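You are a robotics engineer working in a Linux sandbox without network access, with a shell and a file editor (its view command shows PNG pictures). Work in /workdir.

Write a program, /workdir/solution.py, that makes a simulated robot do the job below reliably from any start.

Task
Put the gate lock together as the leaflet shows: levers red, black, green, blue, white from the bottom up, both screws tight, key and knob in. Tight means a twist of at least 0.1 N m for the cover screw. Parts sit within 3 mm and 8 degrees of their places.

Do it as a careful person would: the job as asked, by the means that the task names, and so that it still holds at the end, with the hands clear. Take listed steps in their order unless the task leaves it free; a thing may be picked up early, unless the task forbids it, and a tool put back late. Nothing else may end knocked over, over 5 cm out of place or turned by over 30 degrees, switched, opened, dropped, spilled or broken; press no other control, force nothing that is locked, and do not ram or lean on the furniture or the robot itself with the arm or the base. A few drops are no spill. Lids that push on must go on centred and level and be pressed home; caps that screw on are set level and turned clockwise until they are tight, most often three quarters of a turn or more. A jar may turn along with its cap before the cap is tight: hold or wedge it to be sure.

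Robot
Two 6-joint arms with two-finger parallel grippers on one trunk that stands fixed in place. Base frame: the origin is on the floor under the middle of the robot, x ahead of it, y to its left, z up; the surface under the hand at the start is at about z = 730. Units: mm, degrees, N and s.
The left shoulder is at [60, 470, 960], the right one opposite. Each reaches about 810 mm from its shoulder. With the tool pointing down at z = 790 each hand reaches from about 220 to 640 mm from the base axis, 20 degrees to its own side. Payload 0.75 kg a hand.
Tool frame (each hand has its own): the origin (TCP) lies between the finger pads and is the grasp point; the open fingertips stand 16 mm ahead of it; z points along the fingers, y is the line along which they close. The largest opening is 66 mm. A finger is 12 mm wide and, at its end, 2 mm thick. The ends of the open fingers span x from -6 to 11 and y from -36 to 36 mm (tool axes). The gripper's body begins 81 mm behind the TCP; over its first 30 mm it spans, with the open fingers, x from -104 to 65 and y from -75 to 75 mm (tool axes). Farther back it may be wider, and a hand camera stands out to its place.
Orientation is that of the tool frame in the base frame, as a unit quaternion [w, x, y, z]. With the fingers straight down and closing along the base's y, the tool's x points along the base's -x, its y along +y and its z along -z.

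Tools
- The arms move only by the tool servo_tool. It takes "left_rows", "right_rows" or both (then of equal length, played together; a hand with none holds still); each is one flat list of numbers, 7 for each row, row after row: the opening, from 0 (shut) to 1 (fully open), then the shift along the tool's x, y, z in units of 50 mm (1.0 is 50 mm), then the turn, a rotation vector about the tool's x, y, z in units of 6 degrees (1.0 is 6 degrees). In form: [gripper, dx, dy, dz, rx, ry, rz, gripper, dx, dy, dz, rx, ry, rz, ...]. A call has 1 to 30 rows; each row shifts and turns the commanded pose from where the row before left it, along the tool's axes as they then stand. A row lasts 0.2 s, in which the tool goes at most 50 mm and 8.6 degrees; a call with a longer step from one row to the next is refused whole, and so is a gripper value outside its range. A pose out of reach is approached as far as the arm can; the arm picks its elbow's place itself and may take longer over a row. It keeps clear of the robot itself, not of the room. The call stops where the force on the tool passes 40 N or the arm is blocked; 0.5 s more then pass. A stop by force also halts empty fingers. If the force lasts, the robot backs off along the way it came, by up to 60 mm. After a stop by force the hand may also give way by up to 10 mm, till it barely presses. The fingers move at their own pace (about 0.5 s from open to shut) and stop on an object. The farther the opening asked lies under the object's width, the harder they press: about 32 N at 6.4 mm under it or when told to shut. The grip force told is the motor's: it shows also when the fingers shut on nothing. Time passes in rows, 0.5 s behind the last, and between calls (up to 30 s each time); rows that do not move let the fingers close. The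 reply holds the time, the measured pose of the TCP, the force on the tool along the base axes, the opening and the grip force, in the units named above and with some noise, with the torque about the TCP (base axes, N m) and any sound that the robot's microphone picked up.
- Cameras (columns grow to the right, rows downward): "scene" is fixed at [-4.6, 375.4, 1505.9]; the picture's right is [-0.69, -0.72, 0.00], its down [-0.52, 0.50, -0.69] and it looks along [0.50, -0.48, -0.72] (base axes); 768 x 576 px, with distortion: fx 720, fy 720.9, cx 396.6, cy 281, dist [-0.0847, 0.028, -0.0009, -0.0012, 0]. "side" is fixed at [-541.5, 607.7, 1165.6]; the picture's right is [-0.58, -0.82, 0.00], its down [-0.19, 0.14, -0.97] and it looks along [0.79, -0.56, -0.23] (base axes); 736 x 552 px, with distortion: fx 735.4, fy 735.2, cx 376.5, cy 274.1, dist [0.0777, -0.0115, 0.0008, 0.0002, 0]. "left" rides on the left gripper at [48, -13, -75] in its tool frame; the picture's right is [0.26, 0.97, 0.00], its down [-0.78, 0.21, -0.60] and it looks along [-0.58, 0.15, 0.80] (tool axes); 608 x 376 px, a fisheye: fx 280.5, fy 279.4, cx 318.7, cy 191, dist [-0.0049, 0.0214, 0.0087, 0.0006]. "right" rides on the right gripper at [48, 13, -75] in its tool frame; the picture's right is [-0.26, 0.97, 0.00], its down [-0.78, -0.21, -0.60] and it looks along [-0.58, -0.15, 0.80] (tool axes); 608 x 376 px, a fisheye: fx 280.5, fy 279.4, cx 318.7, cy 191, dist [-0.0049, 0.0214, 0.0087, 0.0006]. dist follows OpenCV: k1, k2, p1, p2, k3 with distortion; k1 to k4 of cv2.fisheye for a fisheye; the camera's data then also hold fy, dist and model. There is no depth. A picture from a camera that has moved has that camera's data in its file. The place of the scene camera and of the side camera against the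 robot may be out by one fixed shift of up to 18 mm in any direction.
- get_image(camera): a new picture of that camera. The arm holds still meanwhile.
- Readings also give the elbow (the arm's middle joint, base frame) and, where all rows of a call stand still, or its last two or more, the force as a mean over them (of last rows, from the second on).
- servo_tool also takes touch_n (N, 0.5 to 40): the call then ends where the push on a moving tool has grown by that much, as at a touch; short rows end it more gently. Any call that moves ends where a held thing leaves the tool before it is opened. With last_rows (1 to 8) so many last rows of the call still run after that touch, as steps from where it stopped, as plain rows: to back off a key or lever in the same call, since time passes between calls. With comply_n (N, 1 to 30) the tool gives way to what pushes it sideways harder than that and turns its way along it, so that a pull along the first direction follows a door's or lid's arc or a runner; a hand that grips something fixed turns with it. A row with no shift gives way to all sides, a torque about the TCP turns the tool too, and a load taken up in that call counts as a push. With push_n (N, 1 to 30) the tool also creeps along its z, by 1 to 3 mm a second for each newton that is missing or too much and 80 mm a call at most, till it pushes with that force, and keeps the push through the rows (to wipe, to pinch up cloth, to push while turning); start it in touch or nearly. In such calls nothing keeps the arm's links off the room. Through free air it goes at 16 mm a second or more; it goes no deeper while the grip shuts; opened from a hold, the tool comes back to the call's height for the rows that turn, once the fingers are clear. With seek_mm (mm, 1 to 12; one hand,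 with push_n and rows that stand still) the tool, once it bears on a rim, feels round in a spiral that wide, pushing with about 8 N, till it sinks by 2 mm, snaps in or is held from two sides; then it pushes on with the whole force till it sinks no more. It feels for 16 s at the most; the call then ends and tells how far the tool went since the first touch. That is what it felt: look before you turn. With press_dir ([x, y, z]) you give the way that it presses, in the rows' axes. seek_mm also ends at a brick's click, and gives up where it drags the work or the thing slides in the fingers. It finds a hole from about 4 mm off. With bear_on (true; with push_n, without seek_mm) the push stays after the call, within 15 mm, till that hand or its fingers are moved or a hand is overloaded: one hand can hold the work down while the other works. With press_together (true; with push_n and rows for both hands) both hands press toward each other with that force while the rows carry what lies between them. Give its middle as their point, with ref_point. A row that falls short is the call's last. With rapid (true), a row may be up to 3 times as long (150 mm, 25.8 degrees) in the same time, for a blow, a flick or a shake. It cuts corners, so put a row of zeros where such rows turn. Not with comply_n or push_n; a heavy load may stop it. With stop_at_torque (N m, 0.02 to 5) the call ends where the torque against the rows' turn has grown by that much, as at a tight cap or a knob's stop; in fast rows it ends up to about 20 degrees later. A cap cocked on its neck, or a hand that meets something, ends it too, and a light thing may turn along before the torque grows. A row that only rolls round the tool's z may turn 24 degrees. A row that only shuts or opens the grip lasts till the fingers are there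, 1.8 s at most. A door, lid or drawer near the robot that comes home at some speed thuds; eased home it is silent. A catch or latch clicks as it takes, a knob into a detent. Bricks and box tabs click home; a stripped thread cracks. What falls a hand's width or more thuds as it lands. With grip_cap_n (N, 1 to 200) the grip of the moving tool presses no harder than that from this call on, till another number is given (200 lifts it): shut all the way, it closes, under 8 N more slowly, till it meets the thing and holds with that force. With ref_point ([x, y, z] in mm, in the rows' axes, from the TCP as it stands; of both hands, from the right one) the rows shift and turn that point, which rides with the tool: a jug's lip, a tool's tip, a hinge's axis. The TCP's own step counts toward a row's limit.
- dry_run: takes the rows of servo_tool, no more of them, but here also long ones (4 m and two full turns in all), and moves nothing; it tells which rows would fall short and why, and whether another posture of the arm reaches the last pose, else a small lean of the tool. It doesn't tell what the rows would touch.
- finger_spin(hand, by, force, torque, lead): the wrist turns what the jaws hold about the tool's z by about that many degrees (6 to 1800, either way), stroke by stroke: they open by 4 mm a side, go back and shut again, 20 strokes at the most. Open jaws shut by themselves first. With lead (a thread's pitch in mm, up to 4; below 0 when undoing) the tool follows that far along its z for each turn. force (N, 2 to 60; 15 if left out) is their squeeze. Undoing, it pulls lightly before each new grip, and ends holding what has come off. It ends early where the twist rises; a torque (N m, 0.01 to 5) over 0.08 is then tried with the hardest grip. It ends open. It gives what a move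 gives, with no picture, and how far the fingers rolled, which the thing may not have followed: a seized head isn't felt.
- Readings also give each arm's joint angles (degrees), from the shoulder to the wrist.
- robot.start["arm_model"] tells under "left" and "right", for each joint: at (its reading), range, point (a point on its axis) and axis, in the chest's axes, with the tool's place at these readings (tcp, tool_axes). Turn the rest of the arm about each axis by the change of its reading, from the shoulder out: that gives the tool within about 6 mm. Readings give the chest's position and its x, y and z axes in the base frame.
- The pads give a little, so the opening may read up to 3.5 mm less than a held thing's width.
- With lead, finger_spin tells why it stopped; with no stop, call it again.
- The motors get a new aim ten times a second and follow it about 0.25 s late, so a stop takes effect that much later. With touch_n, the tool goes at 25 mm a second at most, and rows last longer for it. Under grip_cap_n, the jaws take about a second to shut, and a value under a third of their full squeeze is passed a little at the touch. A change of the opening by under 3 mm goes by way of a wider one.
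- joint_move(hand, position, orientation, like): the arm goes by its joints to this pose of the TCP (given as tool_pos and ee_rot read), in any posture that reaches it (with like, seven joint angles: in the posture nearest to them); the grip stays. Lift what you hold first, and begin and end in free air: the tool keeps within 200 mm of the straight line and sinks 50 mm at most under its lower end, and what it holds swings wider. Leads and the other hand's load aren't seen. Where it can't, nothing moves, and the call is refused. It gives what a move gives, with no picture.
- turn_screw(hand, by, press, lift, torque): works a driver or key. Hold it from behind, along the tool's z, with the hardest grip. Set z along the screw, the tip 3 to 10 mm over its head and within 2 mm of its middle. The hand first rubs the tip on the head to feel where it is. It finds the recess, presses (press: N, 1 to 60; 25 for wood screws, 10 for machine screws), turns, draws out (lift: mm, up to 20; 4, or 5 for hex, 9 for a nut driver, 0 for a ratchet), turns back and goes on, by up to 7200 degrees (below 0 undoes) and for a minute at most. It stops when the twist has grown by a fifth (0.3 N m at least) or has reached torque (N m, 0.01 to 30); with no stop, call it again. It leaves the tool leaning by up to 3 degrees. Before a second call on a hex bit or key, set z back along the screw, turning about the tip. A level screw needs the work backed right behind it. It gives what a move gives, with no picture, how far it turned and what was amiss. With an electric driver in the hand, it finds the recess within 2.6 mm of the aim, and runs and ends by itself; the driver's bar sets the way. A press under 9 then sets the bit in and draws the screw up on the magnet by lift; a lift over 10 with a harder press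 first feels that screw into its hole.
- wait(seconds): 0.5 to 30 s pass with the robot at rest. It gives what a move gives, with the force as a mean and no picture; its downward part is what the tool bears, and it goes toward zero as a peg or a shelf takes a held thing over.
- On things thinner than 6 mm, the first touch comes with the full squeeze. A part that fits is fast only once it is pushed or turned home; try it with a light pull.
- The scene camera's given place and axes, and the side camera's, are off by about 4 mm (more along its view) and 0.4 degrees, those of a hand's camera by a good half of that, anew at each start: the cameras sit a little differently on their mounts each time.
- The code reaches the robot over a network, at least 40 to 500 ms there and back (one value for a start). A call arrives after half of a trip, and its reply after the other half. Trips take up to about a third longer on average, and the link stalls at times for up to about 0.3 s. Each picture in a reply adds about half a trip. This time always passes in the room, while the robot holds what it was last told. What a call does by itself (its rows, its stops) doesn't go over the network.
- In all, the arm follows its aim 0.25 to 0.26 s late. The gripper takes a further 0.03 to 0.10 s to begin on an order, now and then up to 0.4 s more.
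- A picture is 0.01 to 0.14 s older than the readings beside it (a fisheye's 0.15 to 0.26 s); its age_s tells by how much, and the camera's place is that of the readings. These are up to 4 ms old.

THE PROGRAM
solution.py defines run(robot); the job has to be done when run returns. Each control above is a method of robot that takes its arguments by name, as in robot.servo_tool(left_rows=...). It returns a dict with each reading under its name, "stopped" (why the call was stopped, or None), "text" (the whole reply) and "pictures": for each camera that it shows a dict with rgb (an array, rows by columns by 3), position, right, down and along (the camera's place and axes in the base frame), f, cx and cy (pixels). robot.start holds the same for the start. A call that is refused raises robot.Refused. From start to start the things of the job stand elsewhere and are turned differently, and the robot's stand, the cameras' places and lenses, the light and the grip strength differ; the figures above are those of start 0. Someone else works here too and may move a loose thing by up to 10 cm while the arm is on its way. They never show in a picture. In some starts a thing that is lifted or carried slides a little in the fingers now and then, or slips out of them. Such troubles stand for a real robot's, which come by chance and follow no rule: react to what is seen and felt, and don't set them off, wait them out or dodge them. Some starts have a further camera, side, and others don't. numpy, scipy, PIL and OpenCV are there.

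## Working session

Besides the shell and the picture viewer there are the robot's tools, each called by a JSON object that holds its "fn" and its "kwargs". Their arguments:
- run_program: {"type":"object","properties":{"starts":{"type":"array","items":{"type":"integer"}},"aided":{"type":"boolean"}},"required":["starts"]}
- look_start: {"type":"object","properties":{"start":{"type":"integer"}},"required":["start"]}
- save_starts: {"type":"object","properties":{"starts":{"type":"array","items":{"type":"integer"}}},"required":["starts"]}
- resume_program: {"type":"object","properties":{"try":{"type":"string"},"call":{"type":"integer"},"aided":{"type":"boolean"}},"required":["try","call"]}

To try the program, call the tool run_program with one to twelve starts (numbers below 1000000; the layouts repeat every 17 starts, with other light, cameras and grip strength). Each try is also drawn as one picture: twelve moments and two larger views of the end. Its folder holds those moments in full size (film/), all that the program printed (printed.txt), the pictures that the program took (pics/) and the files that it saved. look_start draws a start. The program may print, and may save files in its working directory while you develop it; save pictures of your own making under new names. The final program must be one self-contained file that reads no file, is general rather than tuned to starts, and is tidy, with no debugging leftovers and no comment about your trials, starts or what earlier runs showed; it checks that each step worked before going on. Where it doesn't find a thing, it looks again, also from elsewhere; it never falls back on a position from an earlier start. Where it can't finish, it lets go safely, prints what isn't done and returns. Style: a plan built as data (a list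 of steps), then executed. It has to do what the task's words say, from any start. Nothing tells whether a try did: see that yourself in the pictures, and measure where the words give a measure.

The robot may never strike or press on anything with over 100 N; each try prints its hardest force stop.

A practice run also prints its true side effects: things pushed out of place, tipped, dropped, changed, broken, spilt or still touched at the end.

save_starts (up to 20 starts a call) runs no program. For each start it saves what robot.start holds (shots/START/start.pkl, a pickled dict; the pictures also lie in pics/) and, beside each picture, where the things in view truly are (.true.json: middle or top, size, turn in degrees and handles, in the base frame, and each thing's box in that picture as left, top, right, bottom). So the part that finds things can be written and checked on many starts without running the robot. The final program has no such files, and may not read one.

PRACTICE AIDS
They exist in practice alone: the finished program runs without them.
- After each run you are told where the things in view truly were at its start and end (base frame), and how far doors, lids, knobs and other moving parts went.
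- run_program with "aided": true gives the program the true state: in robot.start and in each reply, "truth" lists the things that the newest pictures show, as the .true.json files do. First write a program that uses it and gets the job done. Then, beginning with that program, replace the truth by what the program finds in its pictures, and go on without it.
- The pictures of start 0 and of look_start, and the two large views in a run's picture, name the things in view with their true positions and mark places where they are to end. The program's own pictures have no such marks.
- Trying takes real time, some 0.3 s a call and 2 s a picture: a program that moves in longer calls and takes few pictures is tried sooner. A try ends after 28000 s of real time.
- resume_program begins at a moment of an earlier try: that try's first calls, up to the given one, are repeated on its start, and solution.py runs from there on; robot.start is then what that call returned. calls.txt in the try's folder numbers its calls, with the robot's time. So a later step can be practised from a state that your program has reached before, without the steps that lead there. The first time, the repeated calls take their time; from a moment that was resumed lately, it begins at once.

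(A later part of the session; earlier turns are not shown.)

```bash
cd /workdir; cat src/80_skills*
```

```text
# ---------------------------------------------------------------- skills

PARKING = {"left": shift(330, 440, 930) @ DOWN, "right": shift(330, -500, 930) @ DOWN}
# Places (x, y), headings and leans from which the hands' cameras cover the table.
OVERVIEWS = {
    "left": [(400, 100, 0, 15), (450, 160, 30, 15), (550, 220, 30, 0), (350, 330, 0, 15)],
    "right": [(300, -20, 0, 15), (500, -200, 0, 15), (500, -260, 60, 15), (500, -440, 60, 15), (300, -560, 90, 15)]}


class Hands:
    """Looking, picking and placing, each checked."""

    def __init__(self, robot):
        self.robot = robot
        self.arms = {hand: Arm(robot, hand) for hand in SHOULDERS}
        self.scene = Scene(list(self.arms.values()))
        self.planner = Planner(self.scene)

    @staticmethod
    def check(stopped):
        if stopped:
            raise Setback(stopped)

    def other(self, arm):
        return next(other for other in self.scene.arms if other is not arm)

    def park(self, arm):
        if np.linalg.norm(arm.offset_to(PARKING[arm.hand])) > 60:
            self.check(arm.follow(self.planner.route(arm, PARKING[arm.hand])))

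    def travel(self, arm, goal):
        self.park(self.other(arm))
        self.check(arm.follow(self.planner.route(arm, goal), rest=1))

    def approach(self, glide, goal, heights):
        """Come down through free air in steps, each making up for what the one before left."""
        for height in heights:
            self.check(glide.arm.line(glide.above(goal, height)))

    def lower(self, arm, goal, patience=2):
        """Feel down to the goal in steps so short that a stop takes a few newtons. Returns the height that is left."""
        left, stalls = -arm.offset_to(goal)[2], 0
        while left > 1 and stalls < patience:
            height = max(left - 4.5 - stalls, -0.3 - 2 * stalls)
            self.check(arm.line(raised(goal, height), free=False))
            before, left = left, -arm.offset_to(goal)[2]
            stalls = stalls + 1 if before - left < 1.8 else 0
        return left

    def grope(self, arm, goal, left, radius):
        """Slide a part that is held up round a circle under a light push. Returns whether it sank."""
        ring = [shift(x, y, left - 3) @ goal for x, y in np.r_[[(0, 0)], circle(0, 0, radius, 8), [(radius, 0)]]]
        self.check(arm.line(*ring, raised(goal, left - 3), free=False))
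        return left + arm.offset_to(goal)[2] > 1.5

    def feel_in(self, arm, goal):
        """Lower a part into its seat, feeling for the way wherever it is held up. Returns the height that is left."""
        left, radii = self.lower(arm, goal, 1), [1.2, 2.0, 2.8]
        while left > 2 and radii:
            if self.grope(arm, goal, left, radii[0]):
                goal = shift(*-0.7 * arm.offset_to(goal)[:2]) @ goal
            else:
                radii.pop(0)
            left = self.lower(arm, goal, 1)
        return self.lower(arm, goal) if left <= 2 else left

    def lift(self, arm, height):
        goal = raised(arm.pose, height)
        self.check(arm.line(raised(arm.pose, 4), goal, pace=20, rest=1, free=arm.held is None))
        if arm.offset_to(goal)[2] > 6:
            self.check(arm.line(goal, pace=20, rest=1))

    # Looking

    def view(self, arm, pose):
        if arm.held is None:
            arm.opening = OPENING
        self.travel(arm, pose)
        return arm.look()

    def overview(self, arm):
        return [self.view(arm, shift(x, y, 960) @ turn("z", yaw) @ turn("y", lean) @ DOWN)
                for x, y, yaw, lean in OVERVIEWS[arm.hand]]

    def views_of(self, point):
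        """Pictures of a place, taken one by one by the nearest free hand."""
        arm = min(self.scene.arms, key=lambda arm: (arm.held is not None, reach(arm.hand, point)))
        return (self.view(arm, pose) for pose in self.planner.viewpoints(arm, point))

    def locate(self, name):
        """A thing, looked for if need be: around where it was, then all over the table, then again from elsewhere."""
        thing, pictures = self.scene.things[name], []
        if thing.pose is not None:
            return thing
        if thing.stand:
            thing.stand.lose()
            self.locate(thing.stand.name)
        if thing.last_seen is not None:
            pictures += self.views_of(thing.last_seen)
            if pictures and self.scene.find(thing, pictures, lambda pose: thing.distance(
                    pose, shift(*thing.last_seen - thing.shape.middle)) < 150):
                return thing
        pictures += [picture for arm in self.scene.arms if arm.held is None for picture in self.overview(arm)]
        if self.scene.find(thing, pictures):
            return thing
        for x, y in itertools.product((340, 600), (250, -50, -350)):
            pictures = pictures[-12:] + list(self.views_of(np.array([x, y, TABLE])))
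            if self.scene.find(thing, pictures):
                return thing
        thing.misses.clear()
        raise Setback(f"the {name} is nowhere to be seen")

    def expect(self, thing, picture, *slack):
        if not self.scene.see(thing, picture, *slack):
            thing.lose()
            raise Setback(f"the {thing.name} isn't where it was")

    def look_at_held(self, arm):
        picture = arm.look()
        if not self.scene.see_held(arm.held, picture):
            raise Setback(f"the {arm.held.name} doesn't show between the fingers")
        return picture

    # Picking and placing

    def reach_for(self, thing, move):
        """Bring the open fingers around a part."""
        arm, grasp = move.arm, move.grasp
        thing.put(move.start, thing.holder)
        arm.opening = min(grasp.width + (RELEASE if thing.holder else 10), OPENING)
        glide = Glide(arm, thing.pose @ grasp.pose)
        self.travel(arm, glide.above(thing.pose @ grasp.pose, HOVER))
        picture = arm.look()
        thing.misses.append(thing.pose)
        self.expect(thing, picture, np.hypot((3, 3, 0.7, 0.4, 0.4, 3), np.divide(thing.wobble, 2)))
        thing.misses.pop()
        goal = thing.pose @ grasp.pose
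        if thing.nearly_round:
            self.scene.see_turn(thing, picture)
            move.grasp = Grasp(inv(thing.pose) @ goal, grasp.width)
        self.approach(glide, goal, [20])
        if thing.shape.radius < 20:
            before = thing.pose
            self.expect(thing, arm.look(), (1.5, 1.5, 0.7, 0.3, 0.3, 1))
            goal = shift(*(thing.pose - before)[:3, 3]) @ goal
        self.approach(glide, goal, (12, 5))
        if self.lower(arm, goal) > 3:
            self.lift(arm, HOVER)
            raise Setback(f"something holds the fingers off the {thing.name}")

    def take_hold(self, thing, move):
        self.reach_for(thing, move)
        arm, grasp = move.arm, move.grasp
        arm.grip(0)
        if not grips(arm, grasp.width):
            arm.grip(grasp.width + RELEASE)
            self.lift(arm, HOVER)
            thing.lose()
            raise Setback(f"the fingers missed the {thing.name}")
        thing.holder, thing.local = arm, squared_up(inv(arm.pose) @ thing.pose, grasp)
        thing.landmark = None
        arm.hold(thing, grasp.width)

    def drag(self, arm, step):
        """Slide what the hand holds over the table."""
        goal = shift(*step) @ arm.pose
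        self.check(arm.line(goal, pace=5, rest=1, free=False))

    def pick(self, thing, move):
        """A part that is too heavy to lift so far out is first drawn nearer."""
        arm = move.arm
        self.take_hold(thing, move)
        if arm.load(arm.pose, arm.lag.payload) > LIFTING_LIMIT:
            self.drag(arm, self.planner.slide(thing, lambda step: 500 * max(
                LIFTING_LIMIT - 0.03, arm.load(shift(*step) @ arm.pose, arm.lag.payload)), 100))
        self.lift(arm, 45)
        picture = self.look_at_held(arm)
        if thing.nearly_round:
            self.scene.see_turn(thing, picture, 45)

    def let_go(self, arm, pose, holder=None):
        arm.grip(arm.held_width + (RELEASE if holder and holder.name == "case" else 2 * RELEASE))
        arm.held.put(pose, holder)
        arm.hold(None)
        self.lift(arm, HOVER)

    def put_down(self, thing, move):
        """Set a part on the table, to take it up anew."""
        arm = move.arm
        glide = Glide(arm, move.goal @ inv(thing.local), thing.local)
        self.travel(arm, glide.above(move.goal @ inv(thing.local), 25))
        self.look_at_held(arm)
        goal = move.goal @ inv(thing.local)
        self.approach(glide, goal, (13, 6))
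        if self.lower(arm, goal) > 5:
            raise Setback(f"something lies where the {thing.name} was to be set down")
        self.let_go(arm, level(thing.pose, TABLE))
        thing.home = thing.pose

    def fetch(self, name, goal):
        """Get a part into a hand that can bring it to the goal, by way of the table if need be."""
        for _ in range(6):
            thing = self.locate(name)
            move = self.planner.next_move(thing, goal)
            if move is None:
                self.make_room(thing)
            elif thing.holder is not move.arm:
                self.pick(thing, move)
            elif move.final:
                return move
            else:
                self.put_down(thing, move)
        raise Setback(f"no grasp brings the {name} to its place")

    def make_room(self, thing):
        if self.planner.first_holds(thing):
            raise Setback(f"the hands can't get at the {thing.name}'s place")
        other = self.planner.blocker(thing)
        move = other and self.planner.move_aside(other, thing.pose)
        if not move:
            thing.lose()
            raise Setback(f"the hands can't get at the {thing.name}")
        self.pick(other, move)
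        self.put_down(other, move)

    # The screwdriver

    def take_driver(self, driver):
        """Pick the screwdriver up near its butt."""
        holds = self.planner.holds(driver, driver.pose, itertools.product([self.planner.driver_arm()], driver.grasps))
        move = self.planner.join(holds, holds)
        if move is None:
            raise Setback("the hands can't get at the screwdriver")
        self.take_hold(driver, move)
        arm, driver.home = move.arm, driver.pose
        self.driver_hold = arm.pose
        self.lift(arm, 45)

    def hand_over(self, thing, choices):
        """Give a held thing to the other hand, which takes it by one of the grasps."""
        giver, taker = thing.holder, self.other(thing.holder)
        pose, grasp = self.planner.meeting(thing, taker, choices)
        taker.opening = grasp.width + 20
        self.travel(giver, pose @ inv(thing.local))
        self.look_at_held(giver)
        self.check(taker.follow(self.planner.route(taker, thing.pose @ grasp.pose @ shift(z=-BACK_OFF)), rest=1))
        dbg('  meet', giver.q, taker.q, untwist(grasp.pose))
        own = thing.local
        for back in (35, 8, 0):
            if not self.scene.see_offered(thing, taker.look()):
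                break
            self.check(taker.line(thing.pose @ grasp.pose @ shift(z=-back), pace=15, rest=1))
            dbg('  near', back, untwist(inv(thing.pose @ grasp.pose) @ taker.pose))
        else:
            taker.grip(0)
        if grips(taker, grasp.width):
            thing.put(taker.pose @ squared_up(inv(taker.pose) @ thing.pose, grasp), taker)
            taker.hold(thing, grasp.width)
        else:
            thing.local = own
        free = giver if thing.holder is taker else taker
        free.grip(free.width + 20)
        free.hold(None)
        self.check(free.line(free.pose @ shift(z=-BACK_OFF), pace=20))
        if free is taker:
            raise Setback(f"the other hand didn't get the {thing.name}")

    def raise_driver(self):
        """Get the screwdriver into a hand, along the tool's z. The other hand holds it while the grip is changed."""
        driver, arm = self.locate("screwdriver"), self.planner.driver_arm()
        if driver.holder is None:
            self.take_driver(driver)
        for _ in range(5):
            self.look_at_held(driver.holder)
            ends = apply(driver.local, [DRIVER_TIP, (-66, 0, 0)])
            dbg('  tip', driver.holder.hand, ends)
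            if driver.holder is arm and np.abs(ends[:, :2]).max() < 7:
                return driver
            self.hand_over(driver, DRIVER_BY_NECK if driver.holder is arm else DRIVER_FROM_BEHIND)
        raise Setback("the screwdriver won't stand straight in the hand")

    def lay_driver(self, driver):
        """Set the screwdriver's tip where it lay and lower the handle, which turns in the fingers."""
        arm, tool = driver.holder, self.driver_hold
        spot, tip = apply(driver.home, DRIVER_TIP), apply(driver.local, DRIVER_TIP)
        lying = PADS + unit(apply(inv(tool), spot) - PADS) * np.linalg.norm(tip - PADS)
        path = [shift(*spot) @ pose for pose in self.planner.swing(tool, lying)[::-1]]
        self.travel(arm, raised(path[0], 25))
        self.check(arm.line(raised(path[0], 8)))
        height = self.lower(arm, raised(path[0], -8), 1) - 8
        self.check(arm.line(*(raised(pose, height - 3) for pose in path[:-1]), raised(path[-1], 5), pace=15, rest=1,
                            free=False))
        self.lower(arm, path[-1])
        self.let_go(arm, driver.home)
        self.expect(driver, arm.look(), (8, 8, 1, 0.3, 1, 4))

    def recover(self):
        """After a setback: note a part that has slipped out, and come clear of the work."""
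        for arm in self.scene.arms:
            if arm.held is not None and arm.width < max(arm.held_width / 3, 1.5):
                arm.held.lose()
                arm.hold(None)
            if arm.held is None and arm.opening < arm.width - 2:
                arm.grip(arm.width + RELEASE)
            if arm.pose[2, 3] < TABLE + 110:
                arm.line(raised(arm.pose, HOVER), pace=20, rest=1)


def grips(arm, width):
    return max(width - 4.5, 1.5) < arm.width < width + 2


def squared_up(local, grasp):
    """A part's pose in the hand once the closing fingers have centred it."""
    x, _, z, _, swing, _ = untwist(inv(FINGERTIP) @ local @ grasp.pose @ FINGERTIP)
    return FINGERTIP @ twist(np.array([x, 0, z, 0, swing, 0])) @ inv(grasp.pose @ FINGERTIP)
```

```bash
cd /workdir; cat src/75_routes* src/70_scene*
```

```text
# ---------------------------------------------------------------- choosing hands, grasps and ways

HOVER = 40          # how far above its grasp a hand looks at a part
RELEASE = 5         # how much wider than the part the fingers open inside the case
MEETING = shift(380, 0, 940)    # where one hand gives a thing to the other
BACK_OFF = 80       # from how far the other hand comes for it


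class Setback(Exception):
    """A step didn't work this time."""


@dataclass
class Move:
    """One hand takes a part by a grasp and brings it to a pose."""
    arm: Arm
    grasp: Grasp
    start: np.ndarray
    goal: np.ndarray
    cost: float
    final: bool


class Planner:
    def __init__(self, scene):
        self.scene = scene

    def pose_cost(self, arm, tool, grasp, payload, solids):
        """How awkward a hand's pose is; infinite where it is out of reach or has no room."""
        if np.linalg.norm(wrist_reach(arm.hand, tool)) > UPPER_ARM + FOREARM + 10:
            return math.inf
        qs = np.array([arm.joints(raised(tool, by)) for by in (0, HOVER)])
        margin = min((qs - JOINT_LOW).min(), (JOINT_HIGH - qs).min()) + grasp.leeway
        if margin < 1.5:
            return math.inf
        points = apply(raised(tool, 1.5), hand_points(grasp.width + RELEASE))
        if points[:, 2].min() < TABLE - grasp.leeway:
            return math.inf
        room = grasp.leeway + self.scene.clearance(points, solids, 10)
        overload = max(0, arm.load(tool, payload) + 0.04 - LIFTING_LIMIT)
        return math.inf if room < 0.3 else 8 / margin + 2 / room + (qs[0, 5] / 150) ** 2 + 30 * overload

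    def holds(self, thing, pose, choices=None, without=None):
        """For each hand and grasp that can hold a part at a pose: the cost, and the best of its equal poses."""
        solids, found = self.scene.obstacles(thing, without), {}
        poses = [pose @ turn("z", degrees) for degrees in thing.turns]
        for arm, grasp in choices or itertools.product(self.scene.arms, thing.grasps):
            payload = thing.payload(inv(grasp.pose))
            costs = [self.pose_cost(arm, pose @ grasp.pose, grasp, payload, solids) for pose in poses]
            if min(costs) < math.inf:
                found[arm, grasp] = min(costs) + grasp.cost / 2, poses[int(np.argmin(costs))]
        return dict(sorted(found.items(), key=lambda item: item[1][0]))

    def first_holds(self, thing):
        """How a part can be taken where it is; if it is in a hand already, that hold alone."""
        if isinstance(thing.holder, Arm):
            return {(thing.holder, Grasp(inv(thing.local), thing.holder.held_width, leeway=2.5)): (0, thing.pose)}
        return self.holds(thing, thing.pose)

    @staticmethod
    def join(starts, goals, final=False):
        moves = [Move(*key, start, goals[key][1], cost + goals[key][0], final)
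                 for key, (cost, start) in starts.items() if key in goals]
        return min(moves, key=lambda move: move.cost, default=None)

    def room(self, thing):
        """A map of how much bare table there is around each place, for a part."""
        return gaps(~self.scene.clutter.bare | footprints(self.scene.solids(thing)))

    def free_spots(self, thing):
        """Level poses of a part on the bare table, roomy ones between the arms first."""
        room, spots = self.room(thing), []
        outline = thing.shape.points[::len(thing.shape.points) // 80 + 1]
        for x, y, yaw in itertools.product(range(270, 580, 25), range(-600, 351, 25),
                                           range(0, 360 // len(thing.turns), 45)):
            pose = shift(x, y, TABLE) @ turn("z", yaw) @ shift(*-thing.shape.middle[:2])
            gap = min(45, look_up(room, apply(pose, outline)).min())
            if gap > 16:
                spots.append((math.hypot(x - 360, 1.5 * y) - 4 * gap, pose))
        return [pose for _, pose in sorted(spots, key=lambda spot: spot[0])]

    def next_move(self, thing, goal):
        """The move to the goal, or to a spot from which the part can be taken up in a better way."""
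        starts = self.first_holds(thing)
        best = starts and self.join(starts, self.holds(thing, goal, list(starts)), True)
        if not starts or best and best.cost < 8:
            return best or None
        goals = self.holds(thing, goal)
        spots = self.free_spots(thing) if goals else []
        if best:
            return self.by_way_of(thing, spots[:60], starts, goals, 5, best.cost - 4) or best
        return self.by_way_of(thing, spots, starts, goals, 5) or self.by_way_of(thing, spots, starts, goals, None)

    def by_way_of(self, thing, spots, starts, goals, choices, least=math.inf):
        """The move to the spot from which the part is best taken on, with so many of the best holds at each end."""
        best, chances = None, 60
        for spot in spots:
            first = self.join(starts, self.holds(thing, spot, list(starts)[:choices]))
            second = first and self.join(self.holds(thing, spot, list(goals)[:choices]), goals)
            if second and first.cost + second.cost < least:
                best, least = first, first.cost + second.cost
            chances -= best is not None
            if not chances:
                break
        return best

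    def move_aside(self, thing, away_from=None):
        """The move of a part to a free spot."""
        starts = self.first_holds(thing)
        spots = [spot for spot in (self.free_spots(thing) if starts else [])
                 if away_from is None or thing.distance(spot, away_from) > thing.shape.radius + 60]
        moves = (self.join(starts, self.holds(thing, spot, list(starts))) for spot in spots)
        return min(itertools.islice(filter(None, moves), 8), key=lambda move: move.cost, default=None)

    def blocker(self, thing):
        """A loose part without which the hands could get at this one."""
        loose = [other for other in self.scene.things.values()
                 if other is not thing and other.mass and other.holder is None and other.pose is not None
                 and other.shape is not DRIVER]
        for other in sorted(loose, key=lambda other: other.distance(other.pose, thing.pose))[:4]:
            if self.holds(thing, thing.pose, without=other):
                return other
        return None

    def slide(self, thing, cost, limit):
        """The cheapest shift of a thing over the table that runs into nothing and keeps it near its home."""
        points, solids = apply(thing.pose, thing.shape.points[::5]), self.scene.obstacles(thing)
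        least, steps = self.scene.clearance(points, solids, 6) - 0.5, [np.zeros(3)]
        for x, y in circle(0, 0, 1, 24):
            for step in np.outer(np.arange(4, 100, 4), (x, y, 0)):
                if self.scene.clearance(points + step, solids, 6) < least:
                    break
                if thing.distance(shift(*step) @ thing.pose, thing.home) < limit:
                    steps.append(step)
        return min(steps, key=lambda step: cost(step) + 0.1 * np.linalg.norm(step))

    def viewpoints(self, arm, point):
        """Poses from which a hand's camera looks down on a place from three sides."""
        for yaw in bearing(arm.hand, point) + np.array([-40, 40, 0]):
            poses = [shift(*point[:2], TABLE) @ turn("z", yaw) @ turn("y", lean) @ DOWN @ shift(25, 0, -210)
                     for lean in (15, 0, -15, -30, -40)]
            yield from [pose for pose in poses if joint_margin(arm.hand, pose) > 5 and pose[0, 3] < 560][:1]

    def driver_arm(self):
        """The arm that is best placed to raise the screwdriver and to work on the case."""
        case, driver = self.scene.things["case"], self.scene.things["screwdriver"]
        return min(self.scene.arms, key=lambda arm: reach(arm.hand, case.pose[:3, 3])
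                   + reach(arm.hand, apply(driver.home, DRIVER_TIP)))

    @staticmethod
    def stance(arms, head, length):
        """The hand that can stand most upright with its TCP so far over a screw's head, and its axes there."""
        for lean in range(25):
            for arm in sorted(arms, key=lambda arm: reach(arm.hand, head)):
                axes = turn("z", bearing(arm.hand, head)) @ turn("y", -lean) @ DOWN
                if arm.joints(shift(*head + 14 * UP) @ axes @ shift(z=-length))[2] > 27:
                    return arm, axes
        raise Setback("the screw is out of reach")

    def side_view(self, arm, screw):
        """The nearest pose from which a hand's camera sees a screw's head from the side."""
        head, solids = apply(screw.pose, SCREW_HEAD), self.scene.obstacles()
        others = self.scene.obstacles(screw.holder, self.scene.things["screwdriver"])
        for distance, lean, azimuth in itertools.product(range(210, 430, 30), (35, 25), (0, 15, -15, 30, -30, 45, -45)):
            pose = (shift(*head) @ turn("z", bearing(arm.hand, head) + azimuth) @ turn("y", -lean) @ DOWN
                    @ shift(distance / 2, 0, -0.866 * distance) @ shift(*-arm.mount[:3, 3]))
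            back = shift(*-100 * unit((head - SHOULDERS[arm.hand]) * (1, 1, 0)) + 30 * UP) @ pose
            points = np.concatenate([apply(place, hand_points(OPENING)) for place in (pose, back)])
            sight = np.linspace(head, apply(pose, arm.mount[:3, 3]), 40)
            if (min(joint_margin(arm.hand, pose), joint_margin(arm.hand, back)) > 4
                    and self.scene.clearance(points, solids, 20) > 15 and self.scene.clearance(sight, others, 9) > 8):
                return pose, back
        raise Setback("the other hand can't get a look at the screw")

    def meeting(self, thing, taker, choices):
        """The pose above the table at which a held thing is best handed over, and the taker's grasp."""
        giver, options = thing.holder, []
        side, own = np.sign(SHOULDERS[giver.hand][1]), apply(inv(thing.local), hand_points(giver.width + 20))
        for grasp in choices:
            other = apply(grasp.pose, hand_points(grasp.width + 20))
            gap = np.linalg.norm(own[:, None] - other, axis=2).min()
            for lean, roll in itertools.product((30, 45, 60), range(0, 360, 30)) if gap > 15 else ():
                pose = MEETING @ turn("x", -side * lean) @ DOWN @ turn("z", roll) @ thing.local
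                margin = min(joint_margin(arm.hand, pose @ hold @ shift(z=-back))
                             for arm, hold in ((giver, inv(thing.local)), (taker, grasp.pose)) for back in (0, BACK_OFF))
                across = side * (pose @ grasp.pose)[1, 2]
                options.append((min(margin, 30) + min(gap, 40) + 40 * across - grasp.cost, pose, grasp))
        return max(options, key=lambda option: option[0])[1:]

    @staticmethod
    def swing(tool, tip):
        """Poses that turn a hand upright over the origin, where the tip of the screwdriver in it stays."""
        length, start = np.linalg.norm(tip - PADS), math.degrees(math.atan2(*(tip - PADS)[::2]))
        lean = untwist(inv(tool) @ upright(tool))[3:]
        return [frame(tool[:3, :3]) @ twist(np.r_[0, 0, 0, k * lean])
                @ shift(*-PADS - apply(turn("y", (1 - k) * start), (0, tip[1], length)))
                for k in np.linspace(0, 1, 2 + int(abs(start) / 7))]

    def route(self, arm, goal):
        """Joint angles that lead up, across and down to the goal, clear of everything."""
        points = hand_points(arm.width)[::3]
        if arm.held is not None:
            points = np.r_[points, apply(arm.held.local, arm.held.shape.points[::12])]
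        solids, ends = self.scene.obstacles(arm.held), (arm.pose, goal)
        lows = [apply(pose, points)[:, 2].min() for pose in ends]
        for height in range(50, 200, 15):
            tops = [raised(pose, max(0, TABLE + height - low)) for pose, low in zip(ends, lows)]
            across = np.linspace(*(arm.joints(pose) for pose in tops), 14)
            swept = np.concatenate([apply(arm.true_pose(q), points) for q in across])
            if self.scene.clearance(swept, solids, 15) > 14 and swept[:, 2].min() > TABLE + 25:
                break
        up, down = ([arm.joints(raised(pose, by)) for by in np.arange(0, top[2, 3] - pose[2, 3], 30)]
                    for pose, top in zip(ends, tops))
        return up[1:] + [across[0], across[-1]] + down[::-1]

    def peek(self, arm, pose, base):
        """A pose beside the given one, no heavier to hold, from which the base shows past the part in the hand."""
        def showing(tool):
            camera, points = tool @ arm.mount, apply(base.pose, base.shape.points[::4])
            x, y, z = apply(inv(camera), points).T
            seen = (np.abs(x) < 1.4 * z) & (np.abs(y) < 0.75 * z)
            for shape, place in [(arm.held.shape, tool @ arm.held.local), *finger_shadows(tool, arm.width)]:
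                seen &= ~shape.hides(apply(inv(place), camera[:3, 3]), apply(inv(place), points))
            return seen.sum()

        heaviest = max(LIFTING_LIMIT, arm.load(pose, arm.lag.payload) - 0.03)
        poses = [shift(x, y) @ pose for x, y in circle(0, 0, 110, 16)]
        return max((pose for pose in poses if joint_margin(arm.hand, pose) > 3
                    and arm.load(pose, arm.lag.payload) < heaviest), key=showing)


# ---------------------------------------------------------------- the scene

FOUND = 0.3     # the least share of its edges that must show for a thing to count as found from afar
SEEN = 0.42     # the same from close by
SURE = 0.65     # the same where it isn't quite where it was expected


class Scene:
    """Where everything is, as far as the pictures have shown."""

    def __init__(self, arms):
        self.arms = arms
        self.calibration = Calibration(arms)
        self.things = {thing.name: thing for thing in lock_parts()}
        self.clutter = None

    def solids(self, *but):
        return [(thing.shape, thing.pose) for thing in self.things.values()
                if thing.pose is not None and thing not in but]

    def obstacles(self, *but):
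        """The robot's trunk, the clutter, and all but some things and what they carry."""
        left_out = [other for other in self.things.values() for thing in but if thing and thing.carries(other)]
        return self.solids(*left_out) + [(shape, frame()) for shape in (TRUNK, self.clutter) if shape]

    @staticmethod
    def clearance(points, solids, least):
        """The distance of the points from the solids, where it is less than the least so far."""
        for shape, pose in solids:
            local = apply(inv(pose), points)
            near = local[np.linalg.norm(local - shape.middle, axis=1) < shape.radius + max(least, 0) + 12]
            if len(near):
                least = min(least, shape.distance(near).min())
        return least

    def guess(self, thing, picture, slack):
        """A thing may be off by slack about its middle, and by what the calibration leaves open."""
        pose = thing.pose if thing.landmark is None else level(thing.pose, thing.landmark.pose[2, 3])
        pivot = frame(pose[:3, :3] if pose[2, 2] > 0.9 else None, apply(pose, thing.shape.middle))
        sigma = np.hypot(self.calibration.doubt(picture, pivot), slack)
        return Guess(thing.shape, pose, pivot, sigma, self.solids(thing))

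    def best_views(self, thing, pictures):
        """The pictures that show a fair part of a thing, each with the length of its edges."""
        solids = self.solids(thing)
        views = [(picture.outline(thing.shape, thing.pose, solids + picture.fingers())[3].sum(), picture)
                 for picture in pictures]
        most = max(length for length, _ in views)
        return sorted((view for view in views if view[0] > 0.2 * most), key=lambda view: -view[0])

    def candidates(self, thing, pictures, wanted):
        """Distinct poses worth a closer look: in its stand, and where the colours agree and there is room."""
        top, chosen = TABLE + thing.shape.corners[:, 2].max(), []
        solids = [(shape, pose) for shape, pose in self.solids() if pose[2, 3] < top]
        for agreement, pose in TopView(pictures, self.solids()).proposals(thing):
            if len(chosen) == 10 or chosen and agreement < 0.75 * chosen[0][0]:
                break
            near = [other for _, other in chosen if thing.distance(pose, other) < thing.shape.radius]
            if (len(near) < 4 and not any(thing.alike(pose, other) for other in near) and wanted(pose)
                    and not thing.ruled_out(pose) and self.clearance(apply(pose, thing.shape.corners), solids, 0) > -4):
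                chosen.append((agreement, pose))
        if thing.stand and thing.stand.pose is not None:
            chosen += [(1, thing.stand.pose @ turn("z", degrees) @ KEY_IN_BLOCK) for degrees in thing.stand.turns]
        return chosen

    def find(self, thing, pictures, wanted=lambda pose: True):
        """Look for a lost thing, and take the candidate that its colours and edges bear out best."""
        slack = np.hypot((2.5, 2.5, 0.3, 0.3, 0.3, yaw_step(thing.shape) / 3), thing.wobble)
        tried = []
        for agreement, pose in self.candidates(thing, pictures, wanted):
            thing.put(pose)
            views = self.best_views(thing, pictures)[:3]
            support = sum(self.guess(thing, picture, slack).search([picture], keep=2).support for _, picture in views)
            tried.append((support / (40 + sum(length for length, _ in views)), agreement, pose))
        score, _, pose = max(tried, key=lambda entry: entry[0] * entry[1], default=(0, 0, None))
        thing.put(pose if score > FOUND else None)
        if score > FOUND:
            self.settle(thing, pictures, slack)
            if thing.home is None or thing.distance(thing.home, thing.pose) > 50:
                thing.home = thing.pose
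        return score > FOUND

    def find_all(self, pictures):
        """The large things go first, to calibrate the arms; then everything is looked for in the sharper views."""
        for least in (60, 0):
            for thing in self.things.values():
                thing.lose()
            for thing in self.things.values():
                if thing.shape.radius > least:
                    self.find(thing, pictures, lambda pose: abs(pose[2, 3] - TABLE - thing.rests[0][2, 3]) < 1)
        self.clutter = Clutter(pictures, self.solids())

    def settle(self, thing, pictures, slack):
        """Fit a found thing in all pictures; a large one that lies level also calibrates the arms."""
        views, rest = [picture for _, picture in self.best_views(thing, pictures)], thing.pose
        steady = rest[2, 2] > 0.9 and not np.any(thing.wobble)
        if not steady or thing.shape.radius < 30:
            thing.put(self.guess(thing, views[0], slack).search(views[:5]).pose)
            thing.landmark = Landmark(level(thing.pose, rest[2, 3])) if steady else None
            return
        thing.landmark = Landmark(rest)
        for picture in views:
            fit = self.guess(thing, picture, slack).search([picture])
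            if fit.score > 0.5 and fit.support > 100:
                self.calibration.add(picture, thing.landmark, fit)
                self.calibration.solve(1)
                thing.put(thing.landmark.pose)
                for other in pictures:
                    other.update()
        for other in self.things.values():
            if other.landmark is not None and other.holder is None:
                other.put(other.landmark.pose)

    def see(self, thing, picture, slack=(2, 2, 0.6, 0.3, 0.3, 2), support=40):
        """Take a resting thing's pose from a picture, and improve the calibration with it."""
        fit = self.guess(thing, picture, slack).search_twice(picture, (6, 6, 0, 0, 0, 5))
        jumped = thing.distance(fit.pose, thing.pose) > 6
        if fit.score < thing.plainness * (SURE if jumped else SEEN) or fit.support < support:
            return False
        seen = inv(picture.tool) @ fit.pose
        if thing.landmark is not None and fit.score > SEEN + 0.08:
            if thing.distance(fit.pose, thing.landmark.pose) > 3:
                thing.landmark = Landmark(level(fit.pose, thing.landmark.pose[2, 3]))
            self.calibration.add(picture, thing.landmark, fit)
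            self.calibration.solve(1)
            picture.update()
        thing.put(picture.tool @ seen, thing.holder)
        return True

    def see_held(self, thing, picture):
        """Find how a part lies between the fingers; it may have slid or swung."""
        arm = picture.arm
        sway = np.repeat([1, np.clip(40 / thing.shape.radius, 1, 2.5)], 3)
        fit = Guess(thing.shape, picture.tool @ arm.as_gripped, picture.tool @ FINGERTIP, sway * (1, 0.4, 1, 1, 2, 1),
                    self.solids(thing)).search_twice(picture, (4, 0.3, 4, 2, 10, 2))
        if fit.score < thing.plainness * SEEN:
            return False
        if np.abs(untwist(inv(picture.tool @ arm.as_gripped) @ fit.pose)).max() > 3:
            arm.as_gripped = inv(picture.tool) @ fit.pose
        thing.put(fit.pose, arm)
        return True

    def see_offered(self, thing, picture):
        """Find a thing that the other hand holds."""
        giver, pivot = thing.holder, thing.pose @ shift(*thing.centre)
        fit = Guess(thing.shape, thing.pose, pivot, (2.5, 2.5, 2.5, 0.3, 1.5, 1.5), finger_shadows(giver.pose, giver.width)
                    ).search_twice(picture, (7, 7, 7, 0, 3, 3))
        if fit.score < thing.plainness * SEEN:
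            return False
        thing.put(fit.pose, giver)
        return True

    def see_tip(self, driver, screw, own, side):
        """How far the screwdriver's tip lies from a screw's head, by a picture along it and one from the side."""
        axis, tip, rows = driver.pose[:3, 0], apply(driver.pose, DRIVER_TIP), []
        for picture, slack in ((own, 1), (side, 3)):
            sight = unit(tip - picture.eye)
            across = unit(np.cross(axis, sight))
            pose = frame(np.array([axis, across, np.cross(axis, across)]).T, tip)
            shank = Guess(SHANK, pose, pose, (1.5, 1.5 + slack, 0.5, 0.1, 0.1, 0.3 * slack)).search([picture])
            head = Guess(SCREW, screw.pose, screw.pose @ shift(*SCREW_HEAD), (slack, slack, slack, 1, 1, 0.1),
                         [(COVER, screw.holder.pose), (DRIVER, shank.pose @ inv(pose) @ driver.pose)]).search([picture])
            if min(shank.score, head.score) < FOUND:
                return None
            miss = shank.pose[:3, 3] - apply(head.pose, SCREW_HEAD)
            rows += [(*normal, normal @ miss) for normal in (across, np.cross(sight, across))]
        rows = np.delete(rows, 1, 0)
        return np.linalg.solve(rows[:, :3], rows[:, 3])

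    def see_seated(self, thing, picture, seat):
        """Find how a part lies on its holder, which has just been fitted in this picture."""
        pose = thing.holder.pose @ seat
        fit = Guess(thing.shape, pose, pose @ shift(*thing.shape.middle), (2.5, 1, 0.3, 0.3, 0.3, 2),
                    self.solids(thing)).search_twice(picture, (3, 3, 4, 5, 5, 6), 0.12)
        if fit.score < thing.plainness * SEEN or fit.support < 25:
            return False
        thing.put(fit.pose, thing.holder)
        if thing.nearly_round:
            self.see_turn(thing, picture)
        return True

    def see_turn(self, thing, picture, within=180):
        """Find how a nearly round part is turned about its own axis."""
        within = min(within, 180 // len(thing.turns))
        poses = [thing.pose @ turn("z", degrees) for degrees in sorted(range(-within, within, 9), key=abs)]
        fits = [Guess(thing.shape.square_parts, pose, pose @ shift(*thing.centre), (0.3, 0.3, 0.3, 0.7, 0.7, 6),
                      self.solids(thing)).refine([picture], reaches=(3, 2, 2)) for pose in poses]
        fits[0].support += 2
        thing.put(max(fits, key=lambda fit: fit.support - 0.2 * fit.length).pose, thing.holder)
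        if thing.holder is picture.arm:
            picture.arm.as_gripped = thing.local
```

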